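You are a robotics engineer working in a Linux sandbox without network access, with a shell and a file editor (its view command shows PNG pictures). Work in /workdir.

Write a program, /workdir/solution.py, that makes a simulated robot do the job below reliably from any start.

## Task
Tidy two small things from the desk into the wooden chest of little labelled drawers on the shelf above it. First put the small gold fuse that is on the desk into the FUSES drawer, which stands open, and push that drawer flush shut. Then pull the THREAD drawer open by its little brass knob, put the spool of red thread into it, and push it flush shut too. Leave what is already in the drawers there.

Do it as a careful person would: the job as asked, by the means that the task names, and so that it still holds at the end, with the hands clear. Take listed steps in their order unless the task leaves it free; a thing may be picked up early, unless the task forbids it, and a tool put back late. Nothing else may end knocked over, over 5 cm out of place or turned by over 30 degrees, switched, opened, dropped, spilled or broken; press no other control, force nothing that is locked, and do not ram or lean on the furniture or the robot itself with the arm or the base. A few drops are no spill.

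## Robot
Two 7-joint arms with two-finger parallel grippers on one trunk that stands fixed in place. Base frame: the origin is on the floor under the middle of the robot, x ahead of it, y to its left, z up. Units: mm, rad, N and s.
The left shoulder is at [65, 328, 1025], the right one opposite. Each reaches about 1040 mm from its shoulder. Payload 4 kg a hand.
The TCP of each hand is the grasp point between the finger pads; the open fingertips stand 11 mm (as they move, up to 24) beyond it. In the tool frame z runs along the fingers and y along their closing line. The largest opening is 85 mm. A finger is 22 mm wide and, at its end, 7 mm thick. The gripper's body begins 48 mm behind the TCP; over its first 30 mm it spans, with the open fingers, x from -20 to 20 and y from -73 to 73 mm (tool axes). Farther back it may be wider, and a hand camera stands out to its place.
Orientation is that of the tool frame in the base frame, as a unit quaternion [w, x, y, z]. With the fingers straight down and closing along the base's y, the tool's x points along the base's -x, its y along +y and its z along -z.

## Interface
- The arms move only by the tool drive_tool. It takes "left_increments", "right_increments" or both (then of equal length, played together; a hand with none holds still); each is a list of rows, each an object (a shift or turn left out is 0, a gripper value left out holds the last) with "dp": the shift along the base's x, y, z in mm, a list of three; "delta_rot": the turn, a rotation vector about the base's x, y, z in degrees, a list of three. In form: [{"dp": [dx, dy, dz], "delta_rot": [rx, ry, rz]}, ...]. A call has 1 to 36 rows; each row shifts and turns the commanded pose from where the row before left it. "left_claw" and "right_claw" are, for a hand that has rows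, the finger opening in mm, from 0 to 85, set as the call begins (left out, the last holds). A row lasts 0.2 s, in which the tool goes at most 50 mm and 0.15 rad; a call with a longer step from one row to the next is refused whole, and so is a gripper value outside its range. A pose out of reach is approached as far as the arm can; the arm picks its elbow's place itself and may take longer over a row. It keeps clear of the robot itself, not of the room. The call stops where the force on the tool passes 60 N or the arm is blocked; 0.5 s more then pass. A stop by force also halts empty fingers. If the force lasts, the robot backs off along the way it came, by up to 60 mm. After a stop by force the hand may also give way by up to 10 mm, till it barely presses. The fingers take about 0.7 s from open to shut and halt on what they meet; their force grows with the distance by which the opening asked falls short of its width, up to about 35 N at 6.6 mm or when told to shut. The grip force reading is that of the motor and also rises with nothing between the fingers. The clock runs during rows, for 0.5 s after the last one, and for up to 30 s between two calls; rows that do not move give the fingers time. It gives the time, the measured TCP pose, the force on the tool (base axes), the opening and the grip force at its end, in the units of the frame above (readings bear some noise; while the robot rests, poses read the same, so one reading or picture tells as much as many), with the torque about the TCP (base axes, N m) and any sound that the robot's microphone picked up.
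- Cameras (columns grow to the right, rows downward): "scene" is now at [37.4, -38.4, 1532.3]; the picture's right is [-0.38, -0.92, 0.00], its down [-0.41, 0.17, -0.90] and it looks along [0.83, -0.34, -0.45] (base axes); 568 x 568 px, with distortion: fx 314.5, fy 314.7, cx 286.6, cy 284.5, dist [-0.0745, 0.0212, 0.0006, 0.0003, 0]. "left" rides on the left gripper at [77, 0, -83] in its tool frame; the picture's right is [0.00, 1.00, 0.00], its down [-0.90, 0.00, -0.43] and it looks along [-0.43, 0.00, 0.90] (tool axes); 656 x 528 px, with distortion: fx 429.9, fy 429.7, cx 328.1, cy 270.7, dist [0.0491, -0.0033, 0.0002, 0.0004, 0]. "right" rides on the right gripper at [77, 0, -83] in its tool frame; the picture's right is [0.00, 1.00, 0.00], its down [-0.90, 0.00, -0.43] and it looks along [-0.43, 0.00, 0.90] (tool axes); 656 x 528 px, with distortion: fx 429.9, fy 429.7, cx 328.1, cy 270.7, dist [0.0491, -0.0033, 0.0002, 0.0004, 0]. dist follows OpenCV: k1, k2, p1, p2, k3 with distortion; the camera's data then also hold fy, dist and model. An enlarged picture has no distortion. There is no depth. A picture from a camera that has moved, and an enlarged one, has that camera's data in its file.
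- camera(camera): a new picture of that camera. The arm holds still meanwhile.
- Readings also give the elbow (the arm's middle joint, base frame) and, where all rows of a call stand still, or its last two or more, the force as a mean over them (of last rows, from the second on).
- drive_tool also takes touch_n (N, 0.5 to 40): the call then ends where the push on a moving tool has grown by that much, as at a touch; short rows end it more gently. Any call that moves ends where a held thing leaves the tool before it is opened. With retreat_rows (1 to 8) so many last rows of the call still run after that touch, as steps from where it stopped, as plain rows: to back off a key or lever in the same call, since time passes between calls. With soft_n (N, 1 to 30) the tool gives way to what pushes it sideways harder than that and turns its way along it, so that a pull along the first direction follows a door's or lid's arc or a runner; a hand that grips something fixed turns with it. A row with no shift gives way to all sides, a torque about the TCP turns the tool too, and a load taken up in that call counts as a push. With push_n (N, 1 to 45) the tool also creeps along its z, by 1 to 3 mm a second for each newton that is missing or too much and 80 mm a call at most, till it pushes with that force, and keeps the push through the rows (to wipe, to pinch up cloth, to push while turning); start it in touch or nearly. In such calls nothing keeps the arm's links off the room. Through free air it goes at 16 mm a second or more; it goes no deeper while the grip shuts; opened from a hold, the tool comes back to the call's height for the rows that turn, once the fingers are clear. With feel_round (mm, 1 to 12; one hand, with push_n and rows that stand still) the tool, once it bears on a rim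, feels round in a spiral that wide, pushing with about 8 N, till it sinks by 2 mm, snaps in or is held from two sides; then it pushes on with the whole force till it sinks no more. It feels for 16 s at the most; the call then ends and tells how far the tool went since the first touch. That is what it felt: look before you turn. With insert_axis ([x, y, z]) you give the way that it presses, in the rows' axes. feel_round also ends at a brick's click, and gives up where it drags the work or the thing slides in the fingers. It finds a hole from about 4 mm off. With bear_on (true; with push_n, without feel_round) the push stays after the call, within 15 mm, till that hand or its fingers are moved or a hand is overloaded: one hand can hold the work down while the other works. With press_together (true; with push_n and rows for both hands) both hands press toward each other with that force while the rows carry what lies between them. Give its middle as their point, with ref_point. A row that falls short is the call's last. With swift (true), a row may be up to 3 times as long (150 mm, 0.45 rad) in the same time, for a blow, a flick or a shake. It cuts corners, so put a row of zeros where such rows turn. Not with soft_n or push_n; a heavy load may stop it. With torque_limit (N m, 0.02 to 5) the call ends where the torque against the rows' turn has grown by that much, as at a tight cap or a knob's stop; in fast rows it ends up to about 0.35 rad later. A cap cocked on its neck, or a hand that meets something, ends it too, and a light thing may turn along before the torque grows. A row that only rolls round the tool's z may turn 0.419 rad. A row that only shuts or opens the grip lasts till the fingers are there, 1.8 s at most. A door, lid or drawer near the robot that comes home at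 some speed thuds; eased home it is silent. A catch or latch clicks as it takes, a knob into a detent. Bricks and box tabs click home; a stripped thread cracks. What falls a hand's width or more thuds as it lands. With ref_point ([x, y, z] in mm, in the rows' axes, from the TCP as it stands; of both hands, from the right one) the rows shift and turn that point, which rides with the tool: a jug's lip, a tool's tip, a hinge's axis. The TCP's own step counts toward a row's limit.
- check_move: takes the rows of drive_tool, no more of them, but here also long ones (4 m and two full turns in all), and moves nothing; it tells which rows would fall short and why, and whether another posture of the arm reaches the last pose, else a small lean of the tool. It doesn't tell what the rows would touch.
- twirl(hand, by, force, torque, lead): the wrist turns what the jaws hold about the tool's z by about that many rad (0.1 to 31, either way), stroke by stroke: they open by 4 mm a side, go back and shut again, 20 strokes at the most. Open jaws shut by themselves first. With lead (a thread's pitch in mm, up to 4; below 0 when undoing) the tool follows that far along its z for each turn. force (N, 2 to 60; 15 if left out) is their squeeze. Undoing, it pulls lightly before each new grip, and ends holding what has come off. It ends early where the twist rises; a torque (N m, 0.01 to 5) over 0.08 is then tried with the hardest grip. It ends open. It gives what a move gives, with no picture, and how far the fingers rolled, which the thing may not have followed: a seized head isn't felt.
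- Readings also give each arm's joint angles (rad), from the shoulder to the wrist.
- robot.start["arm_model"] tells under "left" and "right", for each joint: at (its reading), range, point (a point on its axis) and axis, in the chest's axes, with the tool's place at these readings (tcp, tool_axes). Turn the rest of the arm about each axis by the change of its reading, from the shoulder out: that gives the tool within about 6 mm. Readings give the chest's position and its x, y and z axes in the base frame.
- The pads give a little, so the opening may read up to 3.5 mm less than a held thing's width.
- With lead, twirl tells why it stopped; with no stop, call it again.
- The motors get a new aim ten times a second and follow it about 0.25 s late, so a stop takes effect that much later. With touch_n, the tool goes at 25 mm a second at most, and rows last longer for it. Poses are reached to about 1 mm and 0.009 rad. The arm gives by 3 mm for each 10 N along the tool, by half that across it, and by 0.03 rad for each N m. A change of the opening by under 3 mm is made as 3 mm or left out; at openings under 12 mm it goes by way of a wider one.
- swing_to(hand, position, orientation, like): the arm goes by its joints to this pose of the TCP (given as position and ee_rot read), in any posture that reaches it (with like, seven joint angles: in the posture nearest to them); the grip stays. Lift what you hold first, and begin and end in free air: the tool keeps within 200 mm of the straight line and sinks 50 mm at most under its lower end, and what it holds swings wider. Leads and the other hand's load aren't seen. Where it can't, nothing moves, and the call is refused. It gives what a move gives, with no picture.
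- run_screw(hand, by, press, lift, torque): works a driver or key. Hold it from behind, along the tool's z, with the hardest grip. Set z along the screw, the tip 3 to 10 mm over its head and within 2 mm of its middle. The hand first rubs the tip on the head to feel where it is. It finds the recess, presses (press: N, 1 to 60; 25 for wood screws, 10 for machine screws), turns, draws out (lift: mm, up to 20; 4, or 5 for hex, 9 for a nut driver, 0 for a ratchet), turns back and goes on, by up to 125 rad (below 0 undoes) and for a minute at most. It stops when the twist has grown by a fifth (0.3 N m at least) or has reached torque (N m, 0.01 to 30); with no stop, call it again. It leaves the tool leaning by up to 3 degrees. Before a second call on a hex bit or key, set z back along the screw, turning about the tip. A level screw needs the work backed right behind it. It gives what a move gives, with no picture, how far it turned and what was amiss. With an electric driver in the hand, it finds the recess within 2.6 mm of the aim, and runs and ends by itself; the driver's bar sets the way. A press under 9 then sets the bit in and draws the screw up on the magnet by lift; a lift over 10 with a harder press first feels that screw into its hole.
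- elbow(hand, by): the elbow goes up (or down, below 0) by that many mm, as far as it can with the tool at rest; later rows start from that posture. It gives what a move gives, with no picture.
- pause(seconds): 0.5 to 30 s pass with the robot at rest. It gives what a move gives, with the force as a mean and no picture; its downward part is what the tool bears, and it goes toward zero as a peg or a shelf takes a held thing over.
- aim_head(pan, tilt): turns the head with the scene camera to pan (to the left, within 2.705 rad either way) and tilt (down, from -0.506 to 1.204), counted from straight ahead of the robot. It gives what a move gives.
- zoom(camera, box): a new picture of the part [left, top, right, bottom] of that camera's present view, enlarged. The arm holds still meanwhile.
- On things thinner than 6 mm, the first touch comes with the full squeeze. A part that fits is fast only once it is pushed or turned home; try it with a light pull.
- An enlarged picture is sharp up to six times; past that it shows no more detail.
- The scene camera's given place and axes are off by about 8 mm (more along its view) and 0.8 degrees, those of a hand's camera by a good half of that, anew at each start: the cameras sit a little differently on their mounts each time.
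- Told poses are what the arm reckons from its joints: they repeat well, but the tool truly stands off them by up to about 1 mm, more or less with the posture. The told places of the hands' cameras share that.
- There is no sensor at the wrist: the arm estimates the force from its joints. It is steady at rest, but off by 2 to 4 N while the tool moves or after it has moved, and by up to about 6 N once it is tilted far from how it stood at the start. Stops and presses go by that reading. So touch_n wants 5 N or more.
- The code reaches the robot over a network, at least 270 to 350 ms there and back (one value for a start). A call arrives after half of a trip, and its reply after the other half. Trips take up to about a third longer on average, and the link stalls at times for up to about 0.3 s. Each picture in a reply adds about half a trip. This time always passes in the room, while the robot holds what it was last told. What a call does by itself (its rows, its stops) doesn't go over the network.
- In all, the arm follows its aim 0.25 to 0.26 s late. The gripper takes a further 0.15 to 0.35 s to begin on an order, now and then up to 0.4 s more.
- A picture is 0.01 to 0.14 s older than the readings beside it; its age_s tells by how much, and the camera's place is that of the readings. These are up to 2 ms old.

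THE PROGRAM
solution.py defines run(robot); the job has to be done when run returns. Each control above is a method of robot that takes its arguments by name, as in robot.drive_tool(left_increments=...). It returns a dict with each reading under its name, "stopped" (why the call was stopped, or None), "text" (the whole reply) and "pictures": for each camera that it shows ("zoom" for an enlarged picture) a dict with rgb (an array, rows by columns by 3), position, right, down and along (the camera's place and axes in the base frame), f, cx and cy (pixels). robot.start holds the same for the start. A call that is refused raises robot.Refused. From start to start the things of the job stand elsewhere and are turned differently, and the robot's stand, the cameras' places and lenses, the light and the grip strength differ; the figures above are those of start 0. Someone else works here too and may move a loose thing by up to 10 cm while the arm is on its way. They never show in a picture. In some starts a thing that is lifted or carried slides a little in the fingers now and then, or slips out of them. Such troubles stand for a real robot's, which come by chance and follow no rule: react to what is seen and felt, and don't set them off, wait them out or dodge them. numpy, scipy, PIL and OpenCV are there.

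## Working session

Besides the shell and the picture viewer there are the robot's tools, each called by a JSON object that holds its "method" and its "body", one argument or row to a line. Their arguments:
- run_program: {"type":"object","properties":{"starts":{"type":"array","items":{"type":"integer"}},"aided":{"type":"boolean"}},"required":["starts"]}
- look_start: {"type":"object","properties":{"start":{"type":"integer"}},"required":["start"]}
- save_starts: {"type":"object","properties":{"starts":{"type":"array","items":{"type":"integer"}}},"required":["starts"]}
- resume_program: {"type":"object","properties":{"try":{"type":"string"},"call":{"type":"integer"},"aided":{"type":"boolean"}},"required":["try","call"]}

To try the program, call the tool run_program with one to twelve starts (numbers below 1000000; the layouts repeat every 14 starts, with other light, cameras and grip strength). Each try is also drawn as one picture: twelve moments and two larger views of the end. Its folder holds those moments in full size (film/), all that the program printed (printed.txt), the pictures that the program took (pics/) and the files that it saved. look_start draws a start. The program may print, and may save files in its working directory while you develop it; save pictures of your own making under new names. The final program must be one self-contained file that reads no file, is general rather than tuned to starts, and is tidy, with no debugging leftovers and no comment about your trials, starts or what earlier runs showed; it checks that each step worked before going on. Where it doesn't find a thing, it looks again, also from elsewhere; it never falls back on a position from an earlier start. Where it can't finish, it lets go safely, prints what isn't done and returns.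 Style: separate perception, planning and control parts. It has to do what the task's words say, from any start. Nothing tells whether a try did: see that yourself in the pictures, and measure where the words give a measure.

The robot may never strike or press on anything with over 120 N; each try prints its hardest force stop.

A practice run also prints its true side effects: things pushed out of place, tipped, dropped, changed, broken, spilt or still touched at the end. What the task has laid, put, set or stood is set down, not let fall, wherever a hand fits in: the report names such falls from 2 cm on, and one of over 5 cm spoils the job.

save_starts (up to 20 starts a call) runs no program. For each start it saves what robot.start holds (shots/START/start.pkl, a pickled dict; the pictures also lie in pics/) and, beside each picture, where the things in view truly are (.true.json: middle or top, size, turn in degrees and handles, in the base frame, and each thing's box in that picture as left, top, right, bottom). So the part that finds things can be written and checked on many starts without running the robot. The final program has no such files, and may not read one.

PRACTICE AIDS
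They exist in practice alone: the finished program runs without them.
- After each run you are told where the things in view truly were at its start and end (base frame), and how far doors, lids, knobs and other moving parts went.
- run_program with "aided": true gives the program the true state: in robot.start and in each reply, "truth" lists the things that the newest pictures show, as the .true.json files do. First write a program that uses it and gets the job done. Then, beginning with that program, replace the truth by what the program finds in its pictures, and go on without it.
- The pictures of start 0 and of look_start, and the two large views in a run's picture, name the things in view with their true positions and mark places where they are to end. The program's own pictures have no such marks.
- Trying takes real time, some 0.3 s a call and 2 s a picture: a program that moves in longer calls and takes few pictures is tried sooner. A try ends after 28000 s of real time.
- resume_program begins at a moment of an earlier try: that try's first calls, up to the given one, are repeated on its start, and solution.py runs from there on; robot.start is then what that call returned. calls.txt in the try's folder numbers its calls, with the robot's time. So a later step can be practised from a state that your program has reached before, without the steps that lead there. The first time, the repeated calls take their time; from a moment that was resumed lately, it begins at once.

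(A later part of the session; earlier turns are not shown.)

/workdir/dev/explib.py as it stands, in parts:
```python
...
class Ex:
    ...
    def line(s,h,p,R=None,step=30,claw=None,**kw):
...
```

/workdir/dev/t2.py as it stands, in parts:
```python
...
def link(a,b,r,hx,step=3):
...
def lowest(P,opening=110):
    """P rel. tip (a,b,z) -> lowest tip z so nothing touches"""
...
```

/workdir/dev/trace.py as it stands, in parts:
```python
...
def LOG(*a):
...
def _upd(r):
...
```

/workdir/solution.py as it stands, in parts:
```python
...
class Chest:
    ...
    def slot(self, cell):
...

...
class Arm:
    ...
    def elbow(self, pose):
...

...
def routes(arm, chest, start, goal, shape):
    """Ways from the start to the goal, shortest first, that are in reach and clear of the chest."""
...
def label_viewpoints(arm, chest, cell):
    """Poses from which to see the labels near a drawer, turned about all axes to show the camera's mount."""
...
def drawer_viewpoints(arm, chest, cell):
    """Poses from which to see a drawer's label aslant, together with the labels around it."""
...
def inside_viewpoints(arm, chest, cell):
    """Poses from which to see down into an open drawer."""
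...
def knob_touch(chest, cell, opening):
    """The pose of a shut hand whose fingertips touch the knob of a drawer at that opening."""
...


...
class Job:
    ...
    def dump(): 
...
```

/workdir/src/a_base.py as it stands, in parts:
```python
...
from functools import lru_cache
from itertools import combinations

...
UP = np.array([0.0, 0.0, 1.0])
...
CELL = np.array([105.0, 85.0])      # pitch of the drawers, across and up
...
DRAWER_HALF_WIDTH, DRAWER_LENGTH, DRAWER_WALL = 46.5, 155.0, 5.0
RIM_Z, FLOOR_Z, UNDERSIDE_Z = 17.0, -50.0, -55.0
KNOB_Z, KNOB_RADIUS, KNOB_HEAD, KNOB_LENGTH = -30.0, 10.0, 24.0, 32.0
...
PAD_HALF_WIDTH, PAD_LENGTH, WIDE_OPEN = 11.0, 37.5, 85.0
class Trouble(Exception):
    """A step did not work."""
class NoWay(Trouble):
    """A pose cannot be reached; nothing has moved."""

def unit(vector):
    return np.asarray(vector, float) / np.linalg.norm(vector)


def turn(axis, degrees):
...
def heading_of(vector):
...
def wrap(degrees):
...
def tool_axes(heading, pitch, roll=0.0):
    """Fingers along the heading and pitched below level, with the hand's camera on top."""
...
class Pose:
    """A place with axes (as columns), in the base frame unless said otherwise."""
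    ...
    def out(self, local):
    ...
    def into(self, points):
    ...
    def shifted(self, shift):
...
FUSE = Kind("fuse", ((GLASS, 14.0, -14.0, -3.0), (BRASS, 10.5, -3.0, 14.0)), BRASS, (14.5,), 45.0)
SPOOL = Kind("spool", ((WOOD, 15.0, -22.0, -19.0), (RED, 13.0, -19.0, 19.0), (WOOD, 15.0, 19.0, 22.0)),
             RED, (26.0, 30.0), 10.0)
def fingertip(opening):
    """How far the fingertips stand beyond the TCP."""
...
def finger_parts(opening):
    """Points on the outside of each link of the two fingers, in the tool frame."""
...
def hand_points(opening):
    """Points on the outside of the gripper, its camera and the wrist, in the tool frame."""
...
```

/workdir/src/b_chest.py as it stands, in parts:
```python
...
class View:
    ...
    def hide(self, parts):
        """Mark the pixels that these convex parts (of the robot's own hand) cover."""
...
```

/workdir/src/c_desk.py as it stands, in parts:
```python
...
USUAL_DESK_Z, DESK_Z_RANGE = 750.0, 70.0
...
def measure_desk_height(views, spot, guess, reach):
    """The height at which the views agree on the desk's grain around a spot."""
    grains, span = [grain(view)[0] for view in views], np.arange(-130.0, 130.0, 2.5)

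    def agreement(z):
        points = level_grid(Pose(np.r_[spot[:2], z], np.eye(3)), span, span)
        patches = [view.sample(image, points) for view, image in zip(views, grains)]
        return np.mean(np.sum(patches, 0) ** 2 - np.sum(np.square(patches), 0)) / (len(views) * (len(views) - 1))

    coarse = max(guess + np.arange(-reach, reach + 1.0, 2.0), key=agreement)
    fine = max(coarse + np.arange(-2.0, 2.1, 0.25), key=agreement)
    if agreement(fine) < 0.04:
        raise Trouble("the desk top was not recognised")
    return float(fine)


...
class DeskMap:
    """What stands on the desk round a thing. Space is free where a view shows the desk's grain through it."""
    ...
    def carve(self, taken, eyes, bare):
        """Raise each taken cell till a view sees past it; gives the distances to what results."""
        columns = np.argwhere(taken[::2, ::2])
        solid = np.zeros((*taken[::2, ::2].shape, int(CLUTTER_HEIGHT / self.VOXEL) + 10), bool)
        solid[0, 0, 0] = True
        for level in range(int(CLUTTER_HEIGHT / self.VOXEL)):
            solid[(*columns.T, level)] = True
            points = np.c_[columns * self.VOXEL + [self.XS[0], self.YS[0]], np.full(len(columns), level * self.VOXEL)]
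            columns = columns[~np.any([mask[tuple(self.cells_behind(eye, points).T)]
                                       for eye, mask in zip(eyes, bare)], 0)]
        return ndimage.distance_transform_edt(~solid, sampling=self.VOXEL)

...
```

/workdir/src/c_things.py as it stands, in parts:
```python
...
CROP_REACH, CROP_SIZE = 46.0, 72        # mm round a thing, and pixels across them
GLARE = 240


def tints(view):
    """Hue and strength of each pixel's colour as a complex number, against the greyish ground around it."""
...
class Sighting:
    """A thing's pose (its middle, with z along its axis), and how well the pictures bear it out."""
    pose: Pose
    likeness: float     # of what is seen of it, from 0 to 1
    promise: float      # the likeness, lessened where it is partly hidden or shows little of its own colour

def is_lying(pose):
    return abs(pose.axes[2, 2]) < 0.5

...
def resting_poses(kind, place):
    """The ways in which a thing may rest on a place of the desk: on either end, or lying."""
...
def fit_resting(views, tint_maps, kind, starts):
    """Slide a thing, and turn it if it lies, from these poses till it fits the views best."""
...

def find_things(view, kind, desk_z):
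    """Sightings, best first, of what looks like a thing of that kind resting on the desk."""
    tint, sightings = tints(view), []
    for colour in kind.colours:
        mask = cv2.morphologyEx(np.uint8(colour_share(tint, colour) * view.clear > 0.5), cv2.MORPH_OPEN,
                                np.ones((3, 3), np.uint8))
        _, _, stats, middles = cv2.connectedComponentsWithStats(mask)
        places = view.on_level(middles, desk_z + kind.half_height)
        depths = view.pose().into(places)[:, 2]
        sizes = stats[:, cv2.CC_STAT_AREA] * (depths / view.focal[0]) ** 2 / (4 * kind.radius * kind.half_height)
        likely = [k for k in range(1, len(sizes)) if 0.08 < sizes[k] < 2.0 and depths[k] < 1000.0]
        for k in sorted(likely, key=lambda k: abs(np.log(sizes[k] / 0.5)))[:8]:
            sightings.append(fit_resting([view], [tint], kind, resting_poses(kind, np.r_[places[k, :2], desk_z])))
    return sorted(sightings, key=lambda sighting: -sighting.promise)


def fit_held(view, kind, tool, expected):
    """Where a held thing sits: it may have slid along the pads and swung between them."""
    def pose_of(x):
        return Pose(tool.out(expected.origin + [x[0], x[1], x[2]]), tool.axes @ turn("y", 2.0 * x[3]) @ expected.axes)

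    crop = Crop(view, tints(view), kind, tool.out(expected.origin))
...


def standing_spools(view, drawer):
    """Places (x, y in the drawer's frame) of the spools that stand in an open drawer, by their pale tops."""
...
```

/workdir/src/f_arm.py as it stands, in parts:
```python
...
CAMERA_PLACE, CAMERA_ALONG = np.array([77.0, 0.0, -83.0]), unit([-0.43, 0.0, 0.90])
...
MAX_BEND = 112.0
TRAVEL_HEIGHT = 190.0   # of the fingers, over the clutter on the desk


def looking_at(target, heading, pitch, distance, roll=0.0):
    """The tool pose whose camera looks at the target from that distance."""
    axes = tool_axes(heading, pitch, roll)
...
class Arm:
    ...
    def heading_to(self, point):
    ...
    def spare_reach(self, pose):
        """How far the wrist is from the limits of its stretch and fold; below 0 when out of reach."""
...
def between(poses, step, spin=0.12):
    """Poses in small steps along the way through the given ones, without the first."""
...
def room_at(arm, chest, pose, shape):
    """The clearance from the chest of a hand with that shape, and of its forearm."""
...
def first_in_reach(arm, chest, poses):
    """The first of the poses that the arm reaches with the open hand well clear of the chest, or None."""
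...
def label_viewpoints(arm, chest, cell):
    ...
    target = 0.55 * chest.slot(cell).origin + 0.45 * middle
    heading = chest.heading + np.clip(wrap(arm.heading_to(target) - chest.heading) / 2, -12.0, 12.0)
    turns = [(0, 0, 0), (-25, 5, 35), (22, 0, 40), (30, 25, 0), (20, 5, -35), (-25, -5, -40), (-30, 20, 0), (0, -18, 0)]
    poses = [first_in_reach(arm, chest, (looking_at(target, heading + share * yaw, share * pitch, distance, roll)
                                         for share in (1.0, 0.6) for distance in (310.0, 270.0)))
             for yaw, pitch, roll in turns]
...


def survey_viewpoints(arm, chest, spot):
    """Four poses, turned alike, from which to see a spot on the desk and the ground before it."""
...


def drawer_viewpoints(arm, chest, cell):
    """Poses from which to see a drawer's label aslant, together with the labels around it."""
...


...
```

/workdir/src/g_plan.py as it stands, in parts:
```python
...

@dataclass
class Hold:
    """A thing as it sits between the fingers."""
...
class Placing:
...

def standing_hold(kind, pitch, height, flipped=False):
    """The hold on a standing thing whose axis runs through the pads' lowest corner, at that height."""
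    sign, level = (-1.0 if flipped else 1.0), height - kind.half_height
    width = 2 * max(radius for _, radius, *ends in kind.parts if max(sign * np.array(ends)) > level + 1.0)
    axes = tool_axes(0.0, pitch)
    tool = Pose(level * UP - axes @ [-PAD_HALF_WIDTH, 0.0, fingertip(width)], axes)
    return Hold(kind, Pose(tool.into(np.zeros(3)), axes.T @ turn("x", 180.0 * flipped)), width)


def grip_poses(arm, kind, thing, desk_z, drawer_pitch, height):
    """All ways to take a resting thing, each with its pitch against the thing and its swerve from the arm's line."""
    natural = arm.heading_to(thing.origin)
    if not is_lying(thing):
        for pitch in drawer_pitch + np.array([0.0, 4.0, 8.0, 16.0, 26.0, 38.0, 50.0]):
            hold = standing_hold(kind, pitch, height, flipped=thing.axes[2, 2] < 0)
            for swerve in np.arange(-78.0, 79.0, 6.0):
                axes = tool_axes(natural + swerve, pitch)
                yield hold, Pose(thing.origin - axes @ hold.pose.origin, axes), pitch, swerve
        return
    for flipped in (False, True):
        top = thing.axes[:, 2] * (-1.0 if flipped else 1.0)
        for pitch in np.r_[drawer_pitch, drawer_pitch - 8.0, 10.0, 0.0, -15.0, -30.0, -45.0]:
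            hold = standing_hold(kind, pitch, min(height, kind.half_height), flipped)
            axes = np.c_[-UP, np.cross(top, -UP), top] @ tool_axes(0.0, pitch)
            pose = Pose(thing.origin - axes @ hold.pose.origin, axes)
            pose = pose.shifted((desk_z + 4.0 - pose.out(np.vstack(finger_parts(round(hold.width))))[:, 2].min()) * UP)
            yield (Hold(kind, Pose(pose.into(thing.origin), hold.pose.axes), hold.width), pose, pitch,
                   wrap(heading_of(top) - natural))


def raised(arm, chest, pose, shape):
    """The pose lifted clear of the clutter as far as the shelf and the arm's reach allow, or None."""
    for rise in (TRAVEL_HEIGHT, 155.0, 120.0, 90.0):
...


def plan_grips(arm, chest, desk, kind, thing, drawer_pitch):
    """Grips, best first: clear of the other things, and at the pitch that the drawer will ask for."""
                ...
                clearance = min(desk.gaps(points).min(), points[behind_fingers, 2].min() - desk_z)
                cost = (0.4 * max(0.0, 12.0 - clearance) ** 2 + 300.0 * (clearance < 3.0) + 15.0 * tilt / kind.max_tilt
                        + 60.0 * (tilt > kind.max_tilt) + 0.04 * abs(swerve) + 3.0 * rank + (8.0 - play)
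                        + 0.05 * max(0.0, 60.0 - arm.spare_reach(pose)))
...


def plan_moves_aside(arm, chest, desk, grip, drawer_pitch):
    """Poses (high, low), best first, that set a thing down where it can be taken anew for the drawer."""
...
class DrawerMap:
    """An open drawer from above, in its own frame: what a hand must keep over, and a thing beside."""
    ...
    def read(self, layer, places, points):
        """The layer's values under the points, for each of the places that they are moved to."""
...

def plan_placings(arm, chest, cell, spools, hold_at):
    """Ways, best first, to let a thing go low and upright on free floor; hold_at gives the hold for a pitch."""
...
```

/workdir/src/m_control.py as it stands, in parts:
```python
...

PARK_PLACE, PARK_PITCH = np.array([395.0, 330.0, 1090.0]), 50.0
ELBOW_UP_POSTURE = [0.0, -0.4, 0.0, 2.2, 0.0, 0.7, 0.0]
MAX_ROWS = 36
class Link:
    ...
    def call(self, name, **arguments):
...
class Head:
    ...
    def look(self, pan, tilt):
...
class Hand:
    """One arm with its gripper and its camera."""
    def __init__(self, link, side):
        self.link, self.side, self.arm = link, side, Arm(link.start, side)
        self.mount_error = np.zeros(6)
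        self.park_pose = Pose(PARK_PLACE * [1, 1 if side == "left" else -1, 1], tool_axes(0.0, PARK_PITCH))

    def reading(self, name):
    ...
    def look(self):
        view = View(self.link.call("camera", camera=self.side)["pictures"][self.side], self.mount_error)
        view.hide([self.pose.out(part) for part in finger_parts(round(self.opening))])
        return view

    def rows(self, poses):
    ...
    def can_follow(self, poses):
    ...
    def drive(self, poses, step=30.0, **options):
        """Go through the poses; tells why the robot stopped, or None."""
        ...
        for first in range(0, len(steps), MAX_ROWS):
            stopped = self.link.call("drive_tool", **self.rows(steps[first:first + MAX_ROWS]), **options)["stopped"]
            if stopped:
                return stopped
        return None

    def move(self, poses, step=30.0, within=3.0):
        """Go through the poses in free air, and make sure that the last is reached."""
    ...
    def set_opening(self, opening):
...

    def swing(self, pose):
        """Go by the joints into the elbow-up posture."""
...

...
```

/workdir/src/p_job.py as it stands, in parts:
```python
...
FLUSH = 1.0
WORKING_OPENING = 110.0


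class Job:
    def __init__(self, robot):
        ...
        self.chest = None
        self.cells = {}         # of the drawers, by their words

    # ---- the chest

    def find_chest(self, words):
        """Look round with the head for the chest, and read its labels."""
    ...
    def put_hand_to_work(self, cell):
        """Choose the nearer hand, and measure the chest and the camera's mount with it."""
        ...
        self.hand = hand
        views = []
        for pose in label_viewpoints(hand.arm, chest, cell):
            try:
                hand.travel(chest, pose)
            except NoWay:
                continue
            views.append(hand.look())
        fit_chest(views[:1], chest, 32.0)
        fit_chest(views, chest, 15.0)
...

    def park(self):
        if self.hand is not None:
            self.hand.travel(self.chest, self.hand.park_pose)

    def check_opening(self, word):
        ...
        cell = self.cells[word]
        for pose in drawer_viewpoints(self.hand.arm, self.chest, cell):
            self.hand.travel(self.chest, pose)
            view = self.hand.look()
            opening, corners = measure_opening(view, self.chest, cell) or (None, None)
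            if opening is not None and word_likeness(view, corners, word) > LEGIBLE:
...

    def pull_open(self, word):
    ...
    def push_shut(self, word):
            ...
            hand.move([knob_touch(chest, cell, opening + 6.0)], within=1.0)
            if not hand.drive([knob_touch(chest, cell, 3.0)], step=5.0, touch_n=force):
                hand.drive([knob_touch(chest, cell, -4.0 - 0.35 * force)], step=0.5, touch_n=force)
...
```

View /workdir/pics/m.png

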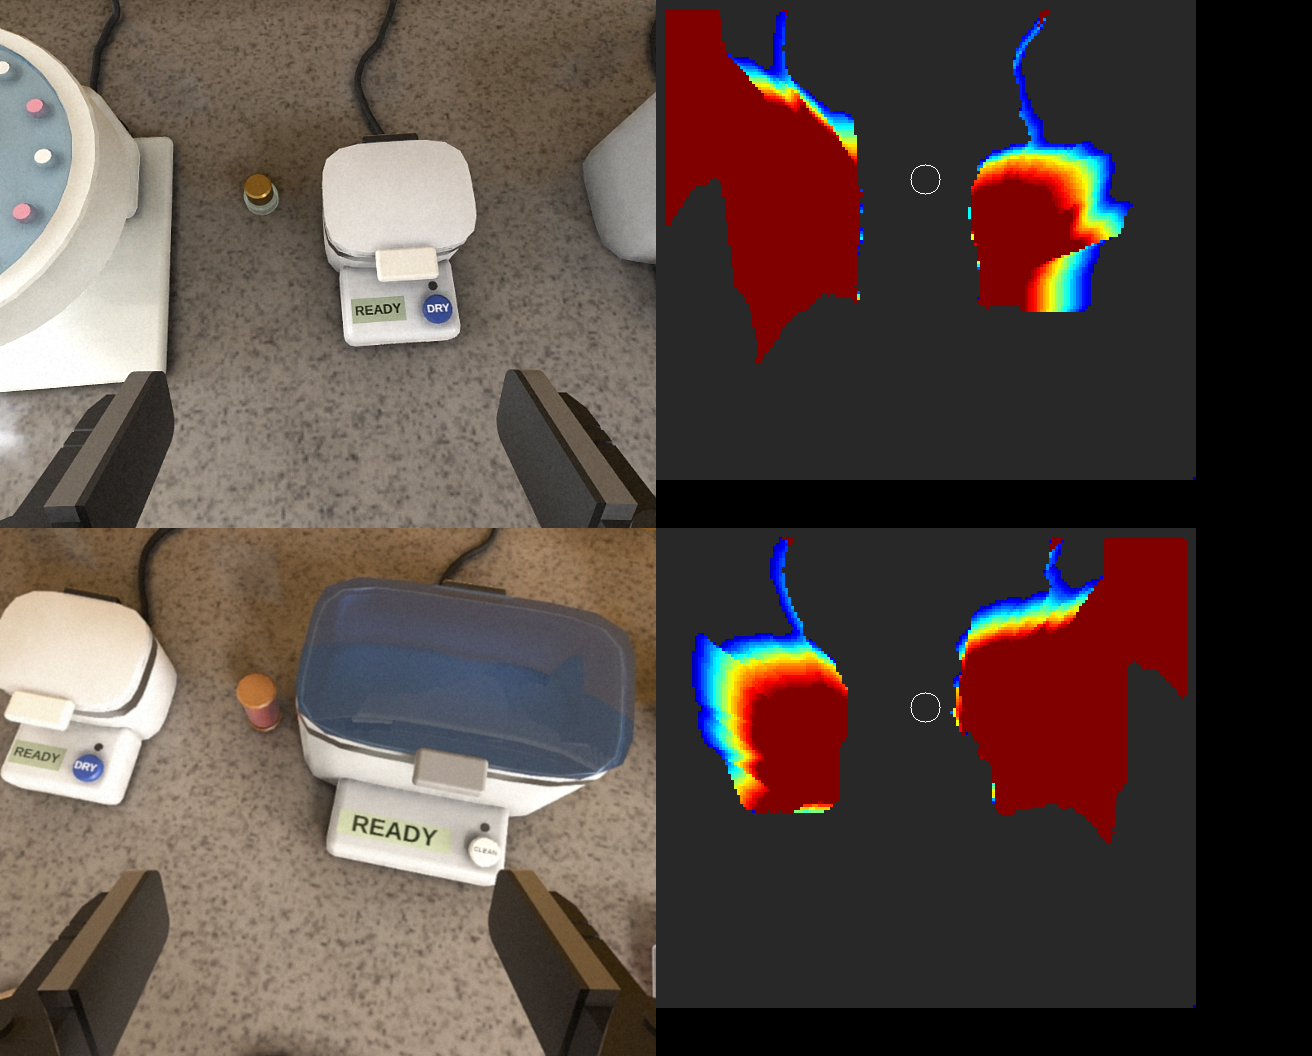

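```bash
cd /workdir && python3 - <<'E'
import re
def sub(f,a,b):
    s=open(f).read(); assert s.count(a)==1,(f,a,s.count(a)); open(f,'w').write(s.replace(a,b))
def cut(f,a,b,new):
    s=open(f).read(); i=s.index(a); j=s.index(b,i) if b else len(s); open(f,'w').write(s[:i]+new+s[j:])
f='src/f_arm.py'
cut(f,'def survey_viewpoints','def drawer_viewpoints','''def search_viewpoints(arm, chest, focus):
    """Poses from which to look over the desk, beginning near a spot on it: first from afar, then from other sides."""
    first = chest.frame.into(focus)
    spots = [chest.frame.out([x, first[1] + y, first[2]]) for y in (0.0, 250.0, -250.0, 500.0, -500.0)
             for x in ([first[0]] if abs(y) > 300.0 else [first[0], -60.0 if first[0] < -150.0 else -300.0])]
    for swerve, pitches, distances in ((0.0, (30.0, 40.0, 50.0), (560.0, 480.0, 420.0)),
                                       (40.0, (45.0, 35.0, 55.0), (420.0, 480.0)),
                                       (-40.0, (45.0, 35.0, 55.0), (420.0, 480.0))):
        for spot in sorted(spots, key=lambda spot: abs(chest.frame.into(spot)[0] - first[0])):
            pose = first_in_reach(arm, chest, (looking_at(spot, arm.heading_to(spot) + swerve, pitch, distance)
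                                               for distance in distances for pitch in pitches))
            if pose is not None:
                yield pose


def survey_viewpoints(arm, chest, spot, eyes):
    """Poses with the camera at these places about a spot on the desk, to see it and the ground before it."""
    natural = wrap(arm.heading_to(spot) - chest.heading)
    frame = Pose(spot, turn("z", chest.heading + 0.5 * natural))

    def tries(eye):
        for back in (0.0, 60.0, -50.0):
            place = frame.out(np.subtract(eye, [back, 0.0, 0.0]))
            for share in (0.16, 0.08):
                heading = heading_of(frame.axes[:, 0]) - share * eye[1]
                ahead, _, height = (frame.out([-50.0, 0.0, 0.0]) - place) @ turn("z", heading)
                pitch = min(np.degrees(np.arctan2(-height, ahead) + np.arcsin(CAMERA_ALONG[0])), 50.0)
                for more in (0.0, 12.0, -12.0, 22.0):
                    axes = tool_axes(heading, pitch + more)
                    yield Pose(place - axes @ CAMERA_PLACE, axes)

    return [pose for pose in (first_in_reach(arm, chest, tries(eye)) for eye in eyes) if pose is not None]


''')
sub(f,'''TRAVEL_HEIGHT = 190.0   # of the fingers, over the clutter on the desk
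''','''TRAVEL_HEIGHT = 190.0   # of the fingers, over the clutter on the desk
CLOSE_EYES = ((-215.0, -45.0, 340.0), (-185.0, 65.0, 340.0), (-50.0, 50.0, 330.0), (-80.0, -60.0, 330.0))
SIDE_EYES = ((-60.0, -170.0, 330.0), (-90.0, -290.0, 315.0), (-330.0, 0.0, 310.0),
             (-90.0, 290.0, 315.0), (-60.0, 170.0, 330.0))
''')
sub(f,'''    turns = [(0, 0, 0), (-25, 5, 35), (22, 0, 40), (30, 25, 0), (20, 5, -35), (-25, -5, -40), (-30, 20, 0), (0, -18, 0)]
    poses = [first_in_reach(arm, chest, (looking_at(target, heading + share * yaw, share * pitch, distance, roll)
''','''    turns = [(0, 12, 0), (-25, 5, 35), (-30, 25, 0), (-25, 0, -40), (0, 25, -35), (25, 5, -35), (30, 25, 0), (25, 0, 40)]
    poses = [first_in_reach(arm, chest, (looking_at(target, heading + share * yaw, share * pitch, distance, roll)
''')
f='src/g_plan.py'
cut(f,'def standing_hold','def raised','''def standing_hold(kind, pitch, height, flipped=False):
    """The hold on a standing thing with the pads' lowest corner at that height, and nearly on its axis."""
    sign, level = (-1.0 if flipped else 1.0), height - kind.half_height
    width = 2 * max(radius for _, radius, *ends in kind.parts if max(sign * np.array(ends)) > level + 1.0)
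    axes, slope, length = tool_axes(0.0, pitch), np.tan(np.radians(np.clip(pitch, 1.0, 89.0))), kind.half_height - level
    beyond = max(0.0, PAD_SPARE - length * slope) - max(0.0, PAD_SPARE - length / slope)
    tool = Pose([beyond, 0.0, level] - axes @ [-PAD_HALF_WIDTH, 0.0, fingertip(width)], axes)
    return Hold(kind, Pose(tool.into(np.zeros(3)), axes.T @ turn("x", 180.0 * flipped)), width)


def grip_poses(arm, kind, thing, desk_z, drawer_pitch, height):
    """All ways to take a resting thing, each with its pitch against the thing and its swerve from the arm's line."""
    natural = arm.heading_to(thing.origin)
    if not is_lying(thing):
        for pitch in np.r_[drawer_pitch + np.array([0.0, 4.0, 8.0]), np.arange(88.0, drawer_pitch + 12.0, -9.0)]:
            hold = standing_hold(kind, pitch, height, flipped=thing.axes[2, 2] < 0)
            for swerve in np.arange(-120.0, 121.0, 6.0):
                axes = tool_axes(natural + swerve, pitch)
                yield hold, Pose(thing.origin - axes @ hold.pose.origin, axes), pitch, swerve
        return
    for flipped in (False, True):
        top = thing.axes[:, 2] * (-1.0 if flipped else 1.0)
        for pitch in np.r_[drawer_pitch, drawer_pitch - 8.0, 10.0, 0.0, -15.0, -30.0, -45.0]:
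            hold = standing_hold(kind, pitch, min(height, kind.half_height), flipped)
            axes = np.c_[-UP, np.cross(top, -UP), top] @ tool_axes(0.0, pitch)
            pose = Pose(thing.origin - axes @ hold.pose.origin, axes)
            pose = pose.shifted((desk_z + 4.0 - pose.out(np.vstack(finger_parts(round(hold.width))))[:, 2].min()) * UP)
            yield (Hold(kind, Pose(pose.into(thing.origin), hold.pose.axes), hold.width), pose, pitch,
                   wrap(heading_of(top) - natural))


''')
sub(f,'''@dataclass
class Hold:''','''PAD_SPARE = 7.0     # by which a thing may stand off its place and still be caught by the pads


@dataclass
class Hold:''')
sub(f,'''                cost = (0.4 * max(0.0, 12.0 - clearance) ** 2 + 300.0 * (clearance < 3.0) + 15.0 * tilt / kind.max_tilt
''','''                cost = (0.4 * max(0.0, 12.0 - clearance) ** 2 + 100.0 * (clearance < 3.0) + 15.0 * tilt / kind.max_tilt
''')
cut(f,'def plan_placings',None,'''def underside(points, depth):
    """The lowest of the points in each small square of the ground, within that depth of the very lowest."""
    points = points[np.argsort(points[:, 2])]
    points = points[points[:, 2] < points[0, 2] + depth]
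    return points[np.unique(np.round(points[:, 0] / 2.0) * 1000 + np.round(points[:, 1] / 2.0), return_index=True)[1]]


def plan_placings(arm, chest, cell, spools, hold_at):
    """Ways, best first, to let a thing go low and upright on free floor; hold_at gives the hold for a pitch."""
    drawer, opening = chest.drawer(cell), chest.openings[cell]
    chart, natural = DrawerMap(opening, spools), wrap(arm.heading_to(drawer.origin) - chest.heading)
    grid = np.dstack(np.meshgrid(np.arange(20.0, opening - 10.0, 2.0), np.arange(-28.0, 29.0))).reshape(-1, 2)
    roomy = chart.read(chart.gap, grid, np.zeros((1, 2)))[:, 0]
    grid = grid[roomy > min(hold_at(30.0).kind.radius + 1.0, roomy.max() - 1.0) + max(0.0, roomy.max() - 25.0)]
    options = []
    for pitch in np.arange(15.0, 50.0, 3.0):
        hold = hold_at(pitch)
        shape = np.vstack([hand_points(hold.release_opening), *finger_parts(round(hold.width))[::5]])
        for yaw in np.arange(-54.0, 55.0, 6.0):
            axes = tool_axes(yaw, pitch)
            hand, thing = ((points - hold.pose.origin) @ axes.T for points in (shape, hold.points()))
            tilt = np.degrees(np.arccos(min(1.0, abs((axes @ hold.pose.axes)[2, 2]))))
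            over_z = RIM_Z + max(14.0 - thing[:, 2].min(), 6.0 - hand[:, 2].min())

            def tool_at(x, y, z):
                return Pose(drawer.out([x, y, z] - axes @ hold.pose.origin), drawer.axes @ axes)

            if arm.spare_reach(tool_at(30.0, 0.0, over_z)) < -10.0:
                continue
            gaps = chart.read(chart.gap, grid, underside(thing, 50.0)).min(1)
            places, gaps = grid[gaps > 1.5], gaps[gaps > 1.5]
            both = np.vstack([hand, thing])
            upper = both[(both[:, 0] > -25.0) & (both[:, 2] + over_z > CELL[1] + KNOB_Z - KNOB_RADIUS - 5.0)]
            free = ~chart.read(chart.overhung, places, upper[::3]).any(1)
            places, gaps, lower = places[free], gaps[free], underside(hand, 45.0)
            rest_z = FLOOR_Z - thing[:, 2].min()
            low_z = np.maximum((chart.read(chart.ground, places, lower) - lower[:, 2]).max(1), rest_z + 1.0)
            costs = (low_z - rest_z + 0.25 * np.maximum(0.0, 11.0 - gaps) ** 2 + 12.0 * (tilt / hold.kind.max_tilt) ** 2
                     + 0.03 * abs(yaw - natural))
            for k in np.argsort(costs)[:150:3]:
                over, low = tool_at(*places[k], over_z), tool_at(*places[k], low_z[k])
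                front = over.shifted(-(places[k, 0] + 85.0) * drawer.axes[:, 0])
                spare = arm.spare_reach(over)
                if spare > 0.0:
                    options.append((costs[k] + 0.2 * max(0.0, 15.0 - spare), shape, hold,
                                    Placing(front, over, low, pitch, low_z[k] - rest_z, gaps[k])))
    for _, shape, hold, placing in sorted(options, key=lambda option: option[0]):
        if all(arm.spare_reach(pose) > 0.0 and room_at(arm, chest, pose, np.vstack([shape, hold.points()])) > 1.5
               for pose in between([placing.low, placing.low, placing.over, placing.front], 15.0)):
            yield placing


''')
f='src/c_desk.py'
sub(f,'''        """Raise each taken cell till a view sees past it; gives the distances to what results."""''','''        """Raise each taken cell till a view sees past it; gives the distances to what results, below 0 inside it."""''')
sub(f,'''        return ndimage.distance_transform_edt(~solid, sampling=self.VOXEL)''','''        return self.VOXEL * (ndimage.distance_transform_edt(~solid) - ndimage.distance_transform_edt(solid))''')
sub('src/c_things.py','''or shows little of its own colour

def''','''or shows little of its own colour


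def''')
E
cd dev && sed -i '/^A=Arm/,$d' t10.py && python3 t10.py
```

```text
0 fuse pitch 30.0 yaw 30 nat 39 at [38.  4.] fall 40 gap 19.0 spare 15 0.9 | 0 spool pitch 33.0 yaw 48 nat 32 at [ 56. -19.] fall 39 gap 5.9 spare 15 0.8 | 
1 fuse pitch 27.0 yaw 0 nat -6 at [58.  7.] fall 39 gap 20.5 spare 9 0.8 | 1 spool pitch 21.0 yaw -24 nat -14 at [ 56. -17.] fall 38 gap 4.7 spare 14 0.4 | 
2 fuse pitch 45.0 yaw 6 nat 17 at [52. -8.] fall 24 gap 19.5 spare 15 2.2 | 2 spool pitch 33.0 yaw 48 nat 7 at [ 56. -19.] fall 39 gap 5.9 spare 16 1.3 | 
3 fuse pitch 45.0 yaw 6 nat 30 at [52. -8.] fall 24 gap 19.5 spare 36 2.0 | 3 spool pitch 42.0 yaw 48 nat 21 at [ 56. -19.] fall 37 gap 5.9 spare 49 1.5 | 
5 fuse pitch 33.0 yaw 12 nat 33 at [58. -3.] fall 35 gap 24.5 spare 17 1.2 | 5 spool pitch 33.0 yaw 54 nat 25 at [ 54. -20.] fall 39 gap 6.1 spare 17 1.0 | 
7 fuse pitch 45.0 yaw 6 nat 23 at [52. -8.] fall 24 gap 19.5 spare 30 2.0 | 7 spool pitch 42.0 yaw 48 nat 13 at [ 56. -19.] fall 37 gap 5.9 spare 15 1.5 | 
8 fuse pitch 21.0 yaw -30 nat -20 at [38. -7.] fall 47 gap 19.0 spare 15 0.5 | 8 spool pitch 15.0 yaw 36 nat 19 at [ 54. -20.] fall 43 gap 6.5 spare 20 0.4 | 
10 fuse pitch 21.0 yaw 12 nat 20 at [58. -1.] fall 45 gap 26.5 spare 8 0.5 | 10 spool pitch 15.0 yaw 36 nat 12 at [ 54. -20.] fall 43 gap 6.5 spare 21 0.5 | 
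11 fuse pitch 24.0 yaw 6 nat 13 at [58. -8.] fall 42 gap 19.5 spare 16 0.8 | 11 spool pitch 24.0 yaw 6 nat 5 at [ 54. -20.] fall 43 gap 6.5 spare 24 0.6 | 
```

```bash
cd /workdir && python3 - <<'E'
def sub(f,a,b):
    s=open(f).read(); assert s.count(a)==1,(f,a,s.count(a)); open(f,'w').write(s.replace(a,b))
def cut(f,a,b,new):
    s=open(f).read(); i=s.index(a); j=s.index(b,i) if b else len(s); open(f,'w').write(s[:i]+new+s[j:])
sub('src/a_base.py','''def unit(vector):''','''class Missed(Trouble):
    """A thing is not, or no longer, where it was thought to be."""


def unit(vector):''')
sub('src/a_base.py','from itertools import combinations','from itertools import combinations, islice')
f='src/m_control.py'
sub(f,'''PARK_PLACE, PARK_PITCH = np.array([395.0, 330.0, 1090.0]), 50.0
''','''PARK_PLACE, PARK_PITCH = np.array([390.0, 390.0, 1090.0]), 50.0
''')
cut(f,'    def swing(self, pose):',None,'''    def swing_home(self):
        """Go by the joints to the parking pose, in the elbow-up posture."""
        orientation = np.roll(Rotation.from_matrix(self.park_pose.axes).as_quat(), 1).tolist()
        stopped = self.link.call("swing_to", hand=self.side, position=self.park_pose.origin.tolist(),
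                                 orientation=orientation, like=ELBOW_UP_POSTURE)["stopped"]
        if stopped:
            raise Trouble(f"the {self.side} arm was stopped: {stopped}")

    def keep_elbow_up(self):
        sunk = self.arm.elbow(self.pose)[2] - self.reading("elbow")[2]
        if sunk > 120.0:
            self.link.call("elbow", hand=self.side, by=float(sunk - 60.0))

    @property
    def wound_up(self):
        return np.abs(self.reading("joint angles")[::2]).max() > 1.9

    def shape(self):
        points = hand_points(round(self.opening))
        return points if self.hold is None else np.vstack([points, self.hold.points()])

    def follow_route(self, chest, goal):
        for way in islice(routes(self.arm, chest, self.pose, goal, self.shape()), 6):
            if self.can_follow(way):
                self.move(way)
                self.keep_elbow_up()
                return True
        return False

    def park(self, chest):
        if not self.follow_route(chest, self.park_pose):
            self.drive([self.pose.shifted(-(chest.frame.into(self.pose.origin)[0] + 380.0) * chest.frame.axes[:, 0])])
            if chest.frame.into(self.pose.origin)[0] > -280.0:
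                raise Trouble(f"the {self.side} hand found no way back")
        self.swing_home()

    def travel(self, chest, goal):
        """Go to the goal round the chest and its shelf; an arm that is too wound up for it starts afresh."""
        if self.follow_route(chest, goal):
            return
        if self.wound_up:
            self.park(chest)
            if self.follow_route(chest, goal):
                return
        raise NoWay(f"the {self.side} hand found no way to its goal")

    def views_from(self, chest, poses):
        """A picture from each of the poses that can be reached."""
        for pose in poses:
            try:
                self.travel(chest, pose)
            except NoWay:
                continue
            yield self.look()

    def check_hold(self):
        """Make sure that what was taken is still between the fingers."""
        if self.hold is not None and self.opening < self.hold.width - 6.0:
            name, self.hold = self.hold.kind.name, None
            raise Missed(f"the {name} slipped from the fingers")

    def let_go(self, opening):
        self.hold = None
        self.set_opening(opening)


''')
sub(f,'''        self.mount_error = np.zeros(6)
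''','''        self.mount_error = np.zeros(6)
        self.hold = None
''')
sub(f,'''            stopped = self.link.call("drive_tool", **self.rows(steps[first:first + MAX_ROWS]), **options)["stopped"]
''','''            stopped = self.link.call("drive_tool", **self.rows(steps[first:first + MAX_ROWS]), **options)["stopped"]
            self.check_hold()
''')
sub(f,'''        view.hide([self.pose.out(part) for part in finger_parts(round(self.opening))])
''','''        view.hide([self.pose.out(part) for part in finger_parts(round(self.opening))])
''')
f='src/c_things.py'
sub(f,'''def fit_held(''','''def locate_near(views, kind, spot, reach):
    """The sighting, within reach of a spot on the desk, that all the views together bear out best; or None."""
    places = [spot]
    for view in views[::2]:
        for sighting in find_things(view, kind, spot[2], spot, reach)[:2]:
            if all(np.linalg.norm((sighting.pose.origin - place)[:2]) > 12.0 for place in places):
                places.append(np.r_[sighting.pose.origin[:2], spot[2]])
    tint_maps = [tints(view) for view in views]
    best = max((fit_resting(views, tint_maps, kind, resting_poses(kind, place)) for place in places),
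               key=lambda sighting: sighting.likeness)
    return best if best.likeness > SURE_LIKENESS else None


def fit_held(''')
sub(f,'''def find_things(view, kind, desk_z):
    """Sightings, best first, of what looks like a thing of that kind resting on the desk."""''','''def find_things(view, kind, desk_z, spot, reach):
    """Sightings, best first, of what looks like a thing of that kind resting on the desk within reach of a spot."""''')
sub(f,'''        likely = [k for k in range(1, len(sizes)) if 0.08 < sizes[k] < 2.0 and depths[k] < 1000.0]
''','''        likely = [k for k in range(1, len(sizes)) if 0.08 < sizes[k] < 2.0 and np.linalg.norm(places[k] - spot) < reach]
''')
sub(f,'''GLARE = 240
''','''GLARE = 240
SURE_LIKENESS, FAIR_PROMISE = 0.55, 0.25
''')
f='src/p_job.py'
sub(f,'''        self.cells = {}         # of the drawers, by their words
''','''        self.cells = {}         # of the drawers, by their words
        self.desk_z = None
''')
sub(f,'''        views = []
        for pose in label_viewpoints(hand.arm, chest, cell):
            try:
                hand.travel(chest, pose)
            except NoWay:
                continue
            views.append(hand.look())
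''','''        views = list(hand.views_from(chest, label_viewpoints(hand.arm, chest, cell)))
''')
sub(f,'''            self.hand.travel(self.chest, self.hand.park_pose)
''','''            self.hand.park(self.chest)
''')
sub(f,'''        for pose in drawer_viewpoints(self.hand.arm, self.chest, cell):
            self.hand.travel(self.chest, pose)
            view = self.hand.look()
''','''        for view in self.hand.views_from(self.chest, drawer_viewpoints(self.hand.arm, self.chest, cell)):
''')
sub(f,'''knob_touch(chest, cell, 3.0)], step=5.0''','''knob_touch(chest, cell, min(opening, 7.0))], step=5.0''')
s=open(f).read().rstrip('\n')+'''

    # ---- the desk

    def likely_spots(self, kind, focus):
        """Spots on the desk where a thing seems to be, found by looking about from the focus outward."""
        hand, chest, doubtful = self.hand, self.chest, []
        for count, view in enumerate(hand.views_from(chest, search_viewpoints(hand.arm, chest, focus))):
            doubtful += [sighting for sighting in find_things(view, kind, focus[2], focus, 800.0)
                         if sighting.promise > FAIR_PROMISE and DESK_DEPTH[0] < chest.frame.into(sighting.pose.origin)[0] < DESK_DEPTH[1]]
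            doubtful.sort(key=lambda sighting: sighting.promise - 0.25 * is_lying(sighting.pose))
            while doubtful and (count >= 2 or doubtful[-1].promise - 0.25 * is_lying(doubtful[-1].pose) > 0.55):
                yield np.r_[doubtful.pop().pose.origin[:2], focus[2]]

    def survey(self, kind, spot):
        """Look closely at a spot: gives the thing's pose, the map round it and the views; or None."""
        hand, chest = self.hand, self.chest
        for _ in range(2):
            views = list(hand.views_from(chest, survey_viewpoints(hand.arm, chest, spot, CLOSE_EYES)))
            known = self.desk_z is not None
            desk_z = len(views) >= 3 and measure_desk_height(views, spot, spot[2], 6.0 if known else DESK_Z_RANGE)
            if not desk_z:
                return None
            self.desk_z = desk_z
            sighting = locate_near(views, kind, np.r_[spot[:2], desk_z], 160.0)
            if sighting is None:
                return None
            thing, aimed_at, spot = sighting.pose, spot, np.r_[sighting.pose.origin[:2], desk_z]
            if np.linalg.norm((spot - aimed_at)[:2]) < 50.0:
                break
        desk = DeskMap(views, Pose(spot, chest.frame.axes), thing.out(kind.points()))
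        return (thing, desk, views) if desk.stands_free > 0.4 else None

    def locate(self, kind, focus, was_seen):
        """Find a thing on the desk, beginning at the focus."""
        focus, tried = np.r_[focus[:2], self.desk_z or USUAL_DESK_Z], []
        for spot in chain([focus] * was_seen, self.likely_spots(kind, focus)):
            if all(np.linalg.norm((spot - other)[:2]) > 45.0 for other in tried):
                site = self.survey(kind, np.r_[spot[:2], self.desk_z or USUAL_DESK_Z])
                if site is not None:
                    return site
                tried.append(spot)
        raise Missed(f"the {kind.name} was not found on the desk")

    def choose_grip(self, kind, thing, desk, views, drawer_pitch):
        """Bring the hand over the thing for the best grip; in a narrow place, look from the sides first."""
        hand, chest = self.hand, self.chest
        best = next(plan_grips(hand.arm, chest, desk, kind, thing, drawer_pitch), None)
        if best is None or best.clearance < 10.0 or not best.for_drawer:
            views = views + list(hand.views_from(chest, survey_viewpoints(hand.arm, chest, desk.frame.origin, SIDE_EYES)))
            desk = DeskMap(views, desk.frame, thing.out(kind.points()))
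        for grip in islice(plan_grips(hand.arm, chest, desk, kind, thing, drawer_pitch), 15):
            try:
                hand.travel(chest, grip.high)
            except NoWay:
                continue
            if hand.can_follow([grip.pose]):
                return grip, desk
        raise Missed(f"the {kind.name} cannot be gripped where it is")

    def pick_up(self, grip, thing):
        """Go down on the thing from above, take it and lift it."""
        hand, kind = self.hand, grip.hold.kind
        try:
            hand.set_opening(grip.opening)
            if hand.drive([grip.pose.shifted(HOVER * UP)], step=5.0, touch_n=TOUCH):
                raise Missed(f"the hand met something over the {kind.name}")
            view = hand.look()
            seen = fit_resting([view], [tints(view)], kind, [thing])
            shift = seen.pose.origin - thing.origin
            if seen.likeness < 0.4 or np.linalg.norm(shift) > 5.0:
                raise Missed(f"the {kind.name} has moved")
            low = grip.pose.shifted(shift)
            hand.move([low.shifted(HOVER * UP)], within=1.0)
            if hand.drive([low], step=4.0, touch_n=TOUCH):
                raise Missed(f"the hand met something beside the {kind.name}")
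            hand.set_opening(0.0)
            if not grip.hold.width - 4.5 < hand.opening < 2 * kind.radius + 3.0:
                hand.set_opening(grip.opening)
                raise Missed(f"the fingers did not close on the {kind.name}")
            hand.hold = grip.hold
            hand.move([Pose(np.r_[hand.pose.origin[:2], grip.high.origin[2]], grip.high.axes)], step=15.0)
        except Missed:
            hand.move([Pose(np.r_[hand.pose.origin[:2], grip.high.origin[2]], grip.high.axes)], step=15.0)
            raise

    def set_down(self, options):
        """Stand the held thing on the desk by the first of the pairs of poses (high, low) that can be reached."""
        hand = self.hand
        for high, low in options:
            try:
                hand.travel(self.chest, high)
            except NoWay:
                continue
            if hand.can_follow([low]):
                hold = hand.hold
                try:
                    hand.move([low.shifted(25.0 * UP)], step=15.0)
                    hand.drive([low.shifted(-1.5 * UP)], step=1.5, touch_n=TOUCH)
                    hand.let_go(2 * hold.kind.radius + 8.0)
                finally:
                    hand.move([high], step=15.0)
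                return low.out(hold.pose.origin)
        raise Trouble("no place was found to set the thing down")

    # ---- the inside of a drawer

    def look_inside(self, word):
        cell = self.cells[word]
        view = next(self.hand.views_from(self.chest, inside_viewpoints(self.hand.arm, self.chest, cell)), None)
        if view is None:
            raise Trouble(f"the inside of the {word} drawer cannot be seen")
        return view

    def put_in(self, word, spools):
        """Carry the held thing over the drawer, lower it as far as the hand goes in, and let it go."""
        hand, chest, cell, hold = self.hand, self.chest, self.cells[word], self.hand.hold
        hand.look()
        for placing in islice(plan_placings(hand.arm, chest, cell, spools, lambda pitch: hold), 0, 400, 20):
            try:
                hand.travel(chest, placing.front)
            except NoWay:
                continue
            if hand.can_follow([placing.over, placing.low]):
                break
        else:
            raise Trouble(f"the hand does not reach into the {word} drawer")
        hand.look()
        try:
            hand.move([placing.over], step=15.0, within=1.0)
            hand.drive([placing.low.shifted(-8.0 * UP)], step=1.5, touch_n=TOUCH)
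            hand.look()
            hand.let_go(hold.release_opening)
            hand.look()
        finally:
            hand.move([Pose(np.r_[hand.pose.origin[:2], placing.over.origin[2]], placing.over.axes), placing.front], step=10.0)

    def put_away(self, kind, word):
        cell = self.cells[word]
        self.put_hand_to_work(cell)
        hand, chest = self.hand, self.chest
        self.pull_open(word)
        before = self.look_inside(word)
        spools = standing_spools(before, chest.drawer(cell))
        model = next(plan_placings(hand.arm, chest, cell, spools,
                                   lambda pitch: standing_hold(kind, pitch, kind.grip_heights[0])), None)
        if model is None:
            raise Trouble(f"there is no room for the {kind.name} in the {word} drawer")
        focus, was_seen = chest.slot(cell).out([-230.0, 100.0, 0.0]), False
        for _ in range(ATTEMPTS):
            try:
                if hand.wound_up:
                    self.park()
                thing, desk, views = self.locate(kind, focus, was_seen)
                focus, was_seen = thing.origin, True
                grip, desk = self.choose_grip(kind, thing, desk, views, model.pitch)
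                self.pick_up(grip, thing)
                if grip.for_drawer:
                    self.put_in(word, spools)
                    hand.set_opening(WIDE_OPEN)
                    self.look_inside(word)
                    break
                focus = self.set_down(plan_moves_aside(hand.arm, chest, desk, grip, model.pitch))
            except Missed as missed:
                print(f"{missed}; looking again")
            hand.set_opening(WIDE_OPEN)
        else:
            raise Trouble(f"the {kind.name} could not be put into the {word} drawer")
        self.push_shut(word)


def run(robot):
    job = Job(robot)
    try:
        for hand in job.hands:
            hand.swing_home()
        job.find_chest(["FUSES", "THREAD"])
        job.put_away(FUSE, "FUSES")
        job.put_away(SPOOL, "THREAD")
        job.park()
    except Trouble as trouble:
        print("Not done:", trouble)
'''
s=s.replace('''WORKING_OPENING = 110.0
''','''WORKING_OPENING = 110.0
DESK_DEPTH = (-520.0, DRAWER_LENGTH)
HOVER, TOUCH, ATTEMPTS = 55.0, 7.0, 8
''')
open(f,'w').write(s)
sub('src/a_base.py','import combinations, islice','import chain, combinations, islice')
sub('src/c_desk.py','''    if agreement(fine) < 0.04:
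        raise Trouble("the desk top was not recognised")
    return float(fine)''','''    return float(fine) if agreement(fine) > 0.04 else None''')
sub('src/c_desk.py','''agree on the desk's grain around a spot."""''','''agree on the desk's grain around a spot, or None."""''')
E
cat >> dev/trace.py <<'E'
_t0 = time.process_time()
def _true(name):
    t = TRUTH.get(name); return None if t is None else np.array(t["centre"])
_NAME = {"fuse": "plug fuse", "spool": "thread spool"}
META = {"groups": []}; JOB = []
def _hook(owner, name, after):
    f = getattr(owner, name) if not isinstance(owner, dict) else owner[name]
    def g(*a, **k):
        n0 = _n[0]
        try: r = f(*a, **k)
        except Trouble as e:
            LOG("##", name, "raised", type(e).__name__, e); raise
        try: after(r, n0, *a, **k)
        except Exception: LOG("## hook failed", traceback.format_exc()[-300:])
        return r
    if isinstance(owner, dict): owner[name] = g
    else: setattr(owner, name, g)
def _err(kind, p):
    t = _true(_NAME[kind.name]); return None if t is None else (p - t).round(1)
def _cal(r, n0, job, cell):
    JOB[:] = [job]; t = TRUTH.get("fuses drawer")
    if t and _n[0] > n0:
        a = unit(t["axis"]); o = np.array(t["handles"][0]) - a * t["now"]; c = job.chest
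        LOG("## cal", job.hand.side, c.slot(job.cells["FUSES"]).into(o) - [-24, 0, -30], round(wrap(c.heading - heading_of(-a)), 2), job.hand.mount_error.round(2).tolist())
_hook(Job, "put_hand_to_work", _cal)
_hook(Job, "check_opening", lambda r, n0, job, word: LOG("## opening", word, round(r, 1), TRUTH.get(word.lower() + " drawer", {}).get("now")))
_hook(Job, "survey", lambda r, n0, job, kind, spot: LOG("## survey", kind.name, spot, "z", job.desk_z, r and ("free", round(r[1].stands_free, 2), "lying" if is_lying(r[0]) else r[0].axes[2, 2], "err", _err(kind, r[0].origin))))
def _gr(r, n0, job, kind, thing, desk, views, dp):
    g = r[0]; LOG("## grip", kind.name, "head", round(wrap(heading_of(g.pose.axes[:, 2]) - job.chest.heading)), "pitch", round(np.degrees(np.arcsin(-g.pose.axes[2, 2]))), "/", dp, "op", g.opening, "clear %.1f cost %.0f" % (g.clearance, g.cost), g.for_drawer)
_hook(Job, "choose_grip", _gr)
for _k in ("pick_up", "set_down", "put_in", "pull_open", "push_shut", "locate"): _hook(Job, _k, lambda r, n0, *a, _k=_k: LOG("##", _k, "done; cpu", round(time.process_time() - _t0)))
_hook(globals(), "find_things", lambda r, n0, v, kind, *a: LOG("#  find", [(s.pose.origin[:2].round().tolist(), round(s.promise, 2), "L" * is_lying(s.pose)) for s in r[:3]]))
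_hook(globals(), "fit_resting", lambda r, n0, vs, t, kind, st: (len(vs) > 1 or len(st) == 1) and LOG("## fit", len(vs), r.pose.origin, round(r.likeness, 2), "L" * is_lying(r.pose), _err(kind, r.pose.origin)))
_hook(globals(), "standing_spools", lambda r, n0, *a: LOG("## spools", np.round(r, 1).tolist()))
def _lg(self, opening, f=Hand.let_go):
    job = JOB[0]; h = self.hold; cell = [c for c, o in job.chest.openings.items() if o > 50]
    if h is not None and cell:
        d = job.chest.drawer(cell[0]); P = d.into(self.pose.out(h.points())); t = _true(_NAME[h.kind.name])
        LOG("## release", h.kind.name, "at", d.into(self.pose.out(h.pose.origin)), "fall %.1f" % (P[:, 2].min() - FLOOR_Z), "pitch", round(np.degrees(np.arcsin(-self.pose.axes[2, 2]))), "yaw", round(wrap(heading_of(self.pose.axes[:, 2]) - job.chest.heading)))
    f(self, opening)
Hand.let_go = _lg
def _look(self, f=Hand.look):
    v = f(self); job = JOB[0] if JOB else None
    if job:
        META["groups"].append(dict(n=_n[0], side=self.side, mount=self.mount_error.copy(), opening=self.opening, tool=(self.pose.origin, self.pose.axes), by=[s.name for s in traceback.extract_stack()[-4:-1]],
            hold=self.hold and (self.hold.kind.name, self.hold.pose.origin, self.hold.pose.axes), chest=(job.chest.origin, job.chest.heading, job.chest.cells, dict(job.chest.openings)), cells=job.cells, desk_z=job.desk_z, truth=dict(TRUTH)))
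        pickle.dump(META, open("meta.pkl", "wb"))
    return v
Hand.look = _look
_run = run
def run(robot):
    _upd(robot.start)
    try: _run(robot)
    except Exception: print(traceback.format_exc()[-900:])
E
cat > dev/build.sh <<'E'
#!/bin/bash
cd /workdir; cat src/[a-z]_*.py dev/trace.py "$@" > solution.py; python3 -m py_compile solution.py
E
chmod +x dev/build.sh; dev/build.sh; python3 -m pyflakes solution.py 2>&1 | head
```

```text
python3.13: No module named pyflakes
```

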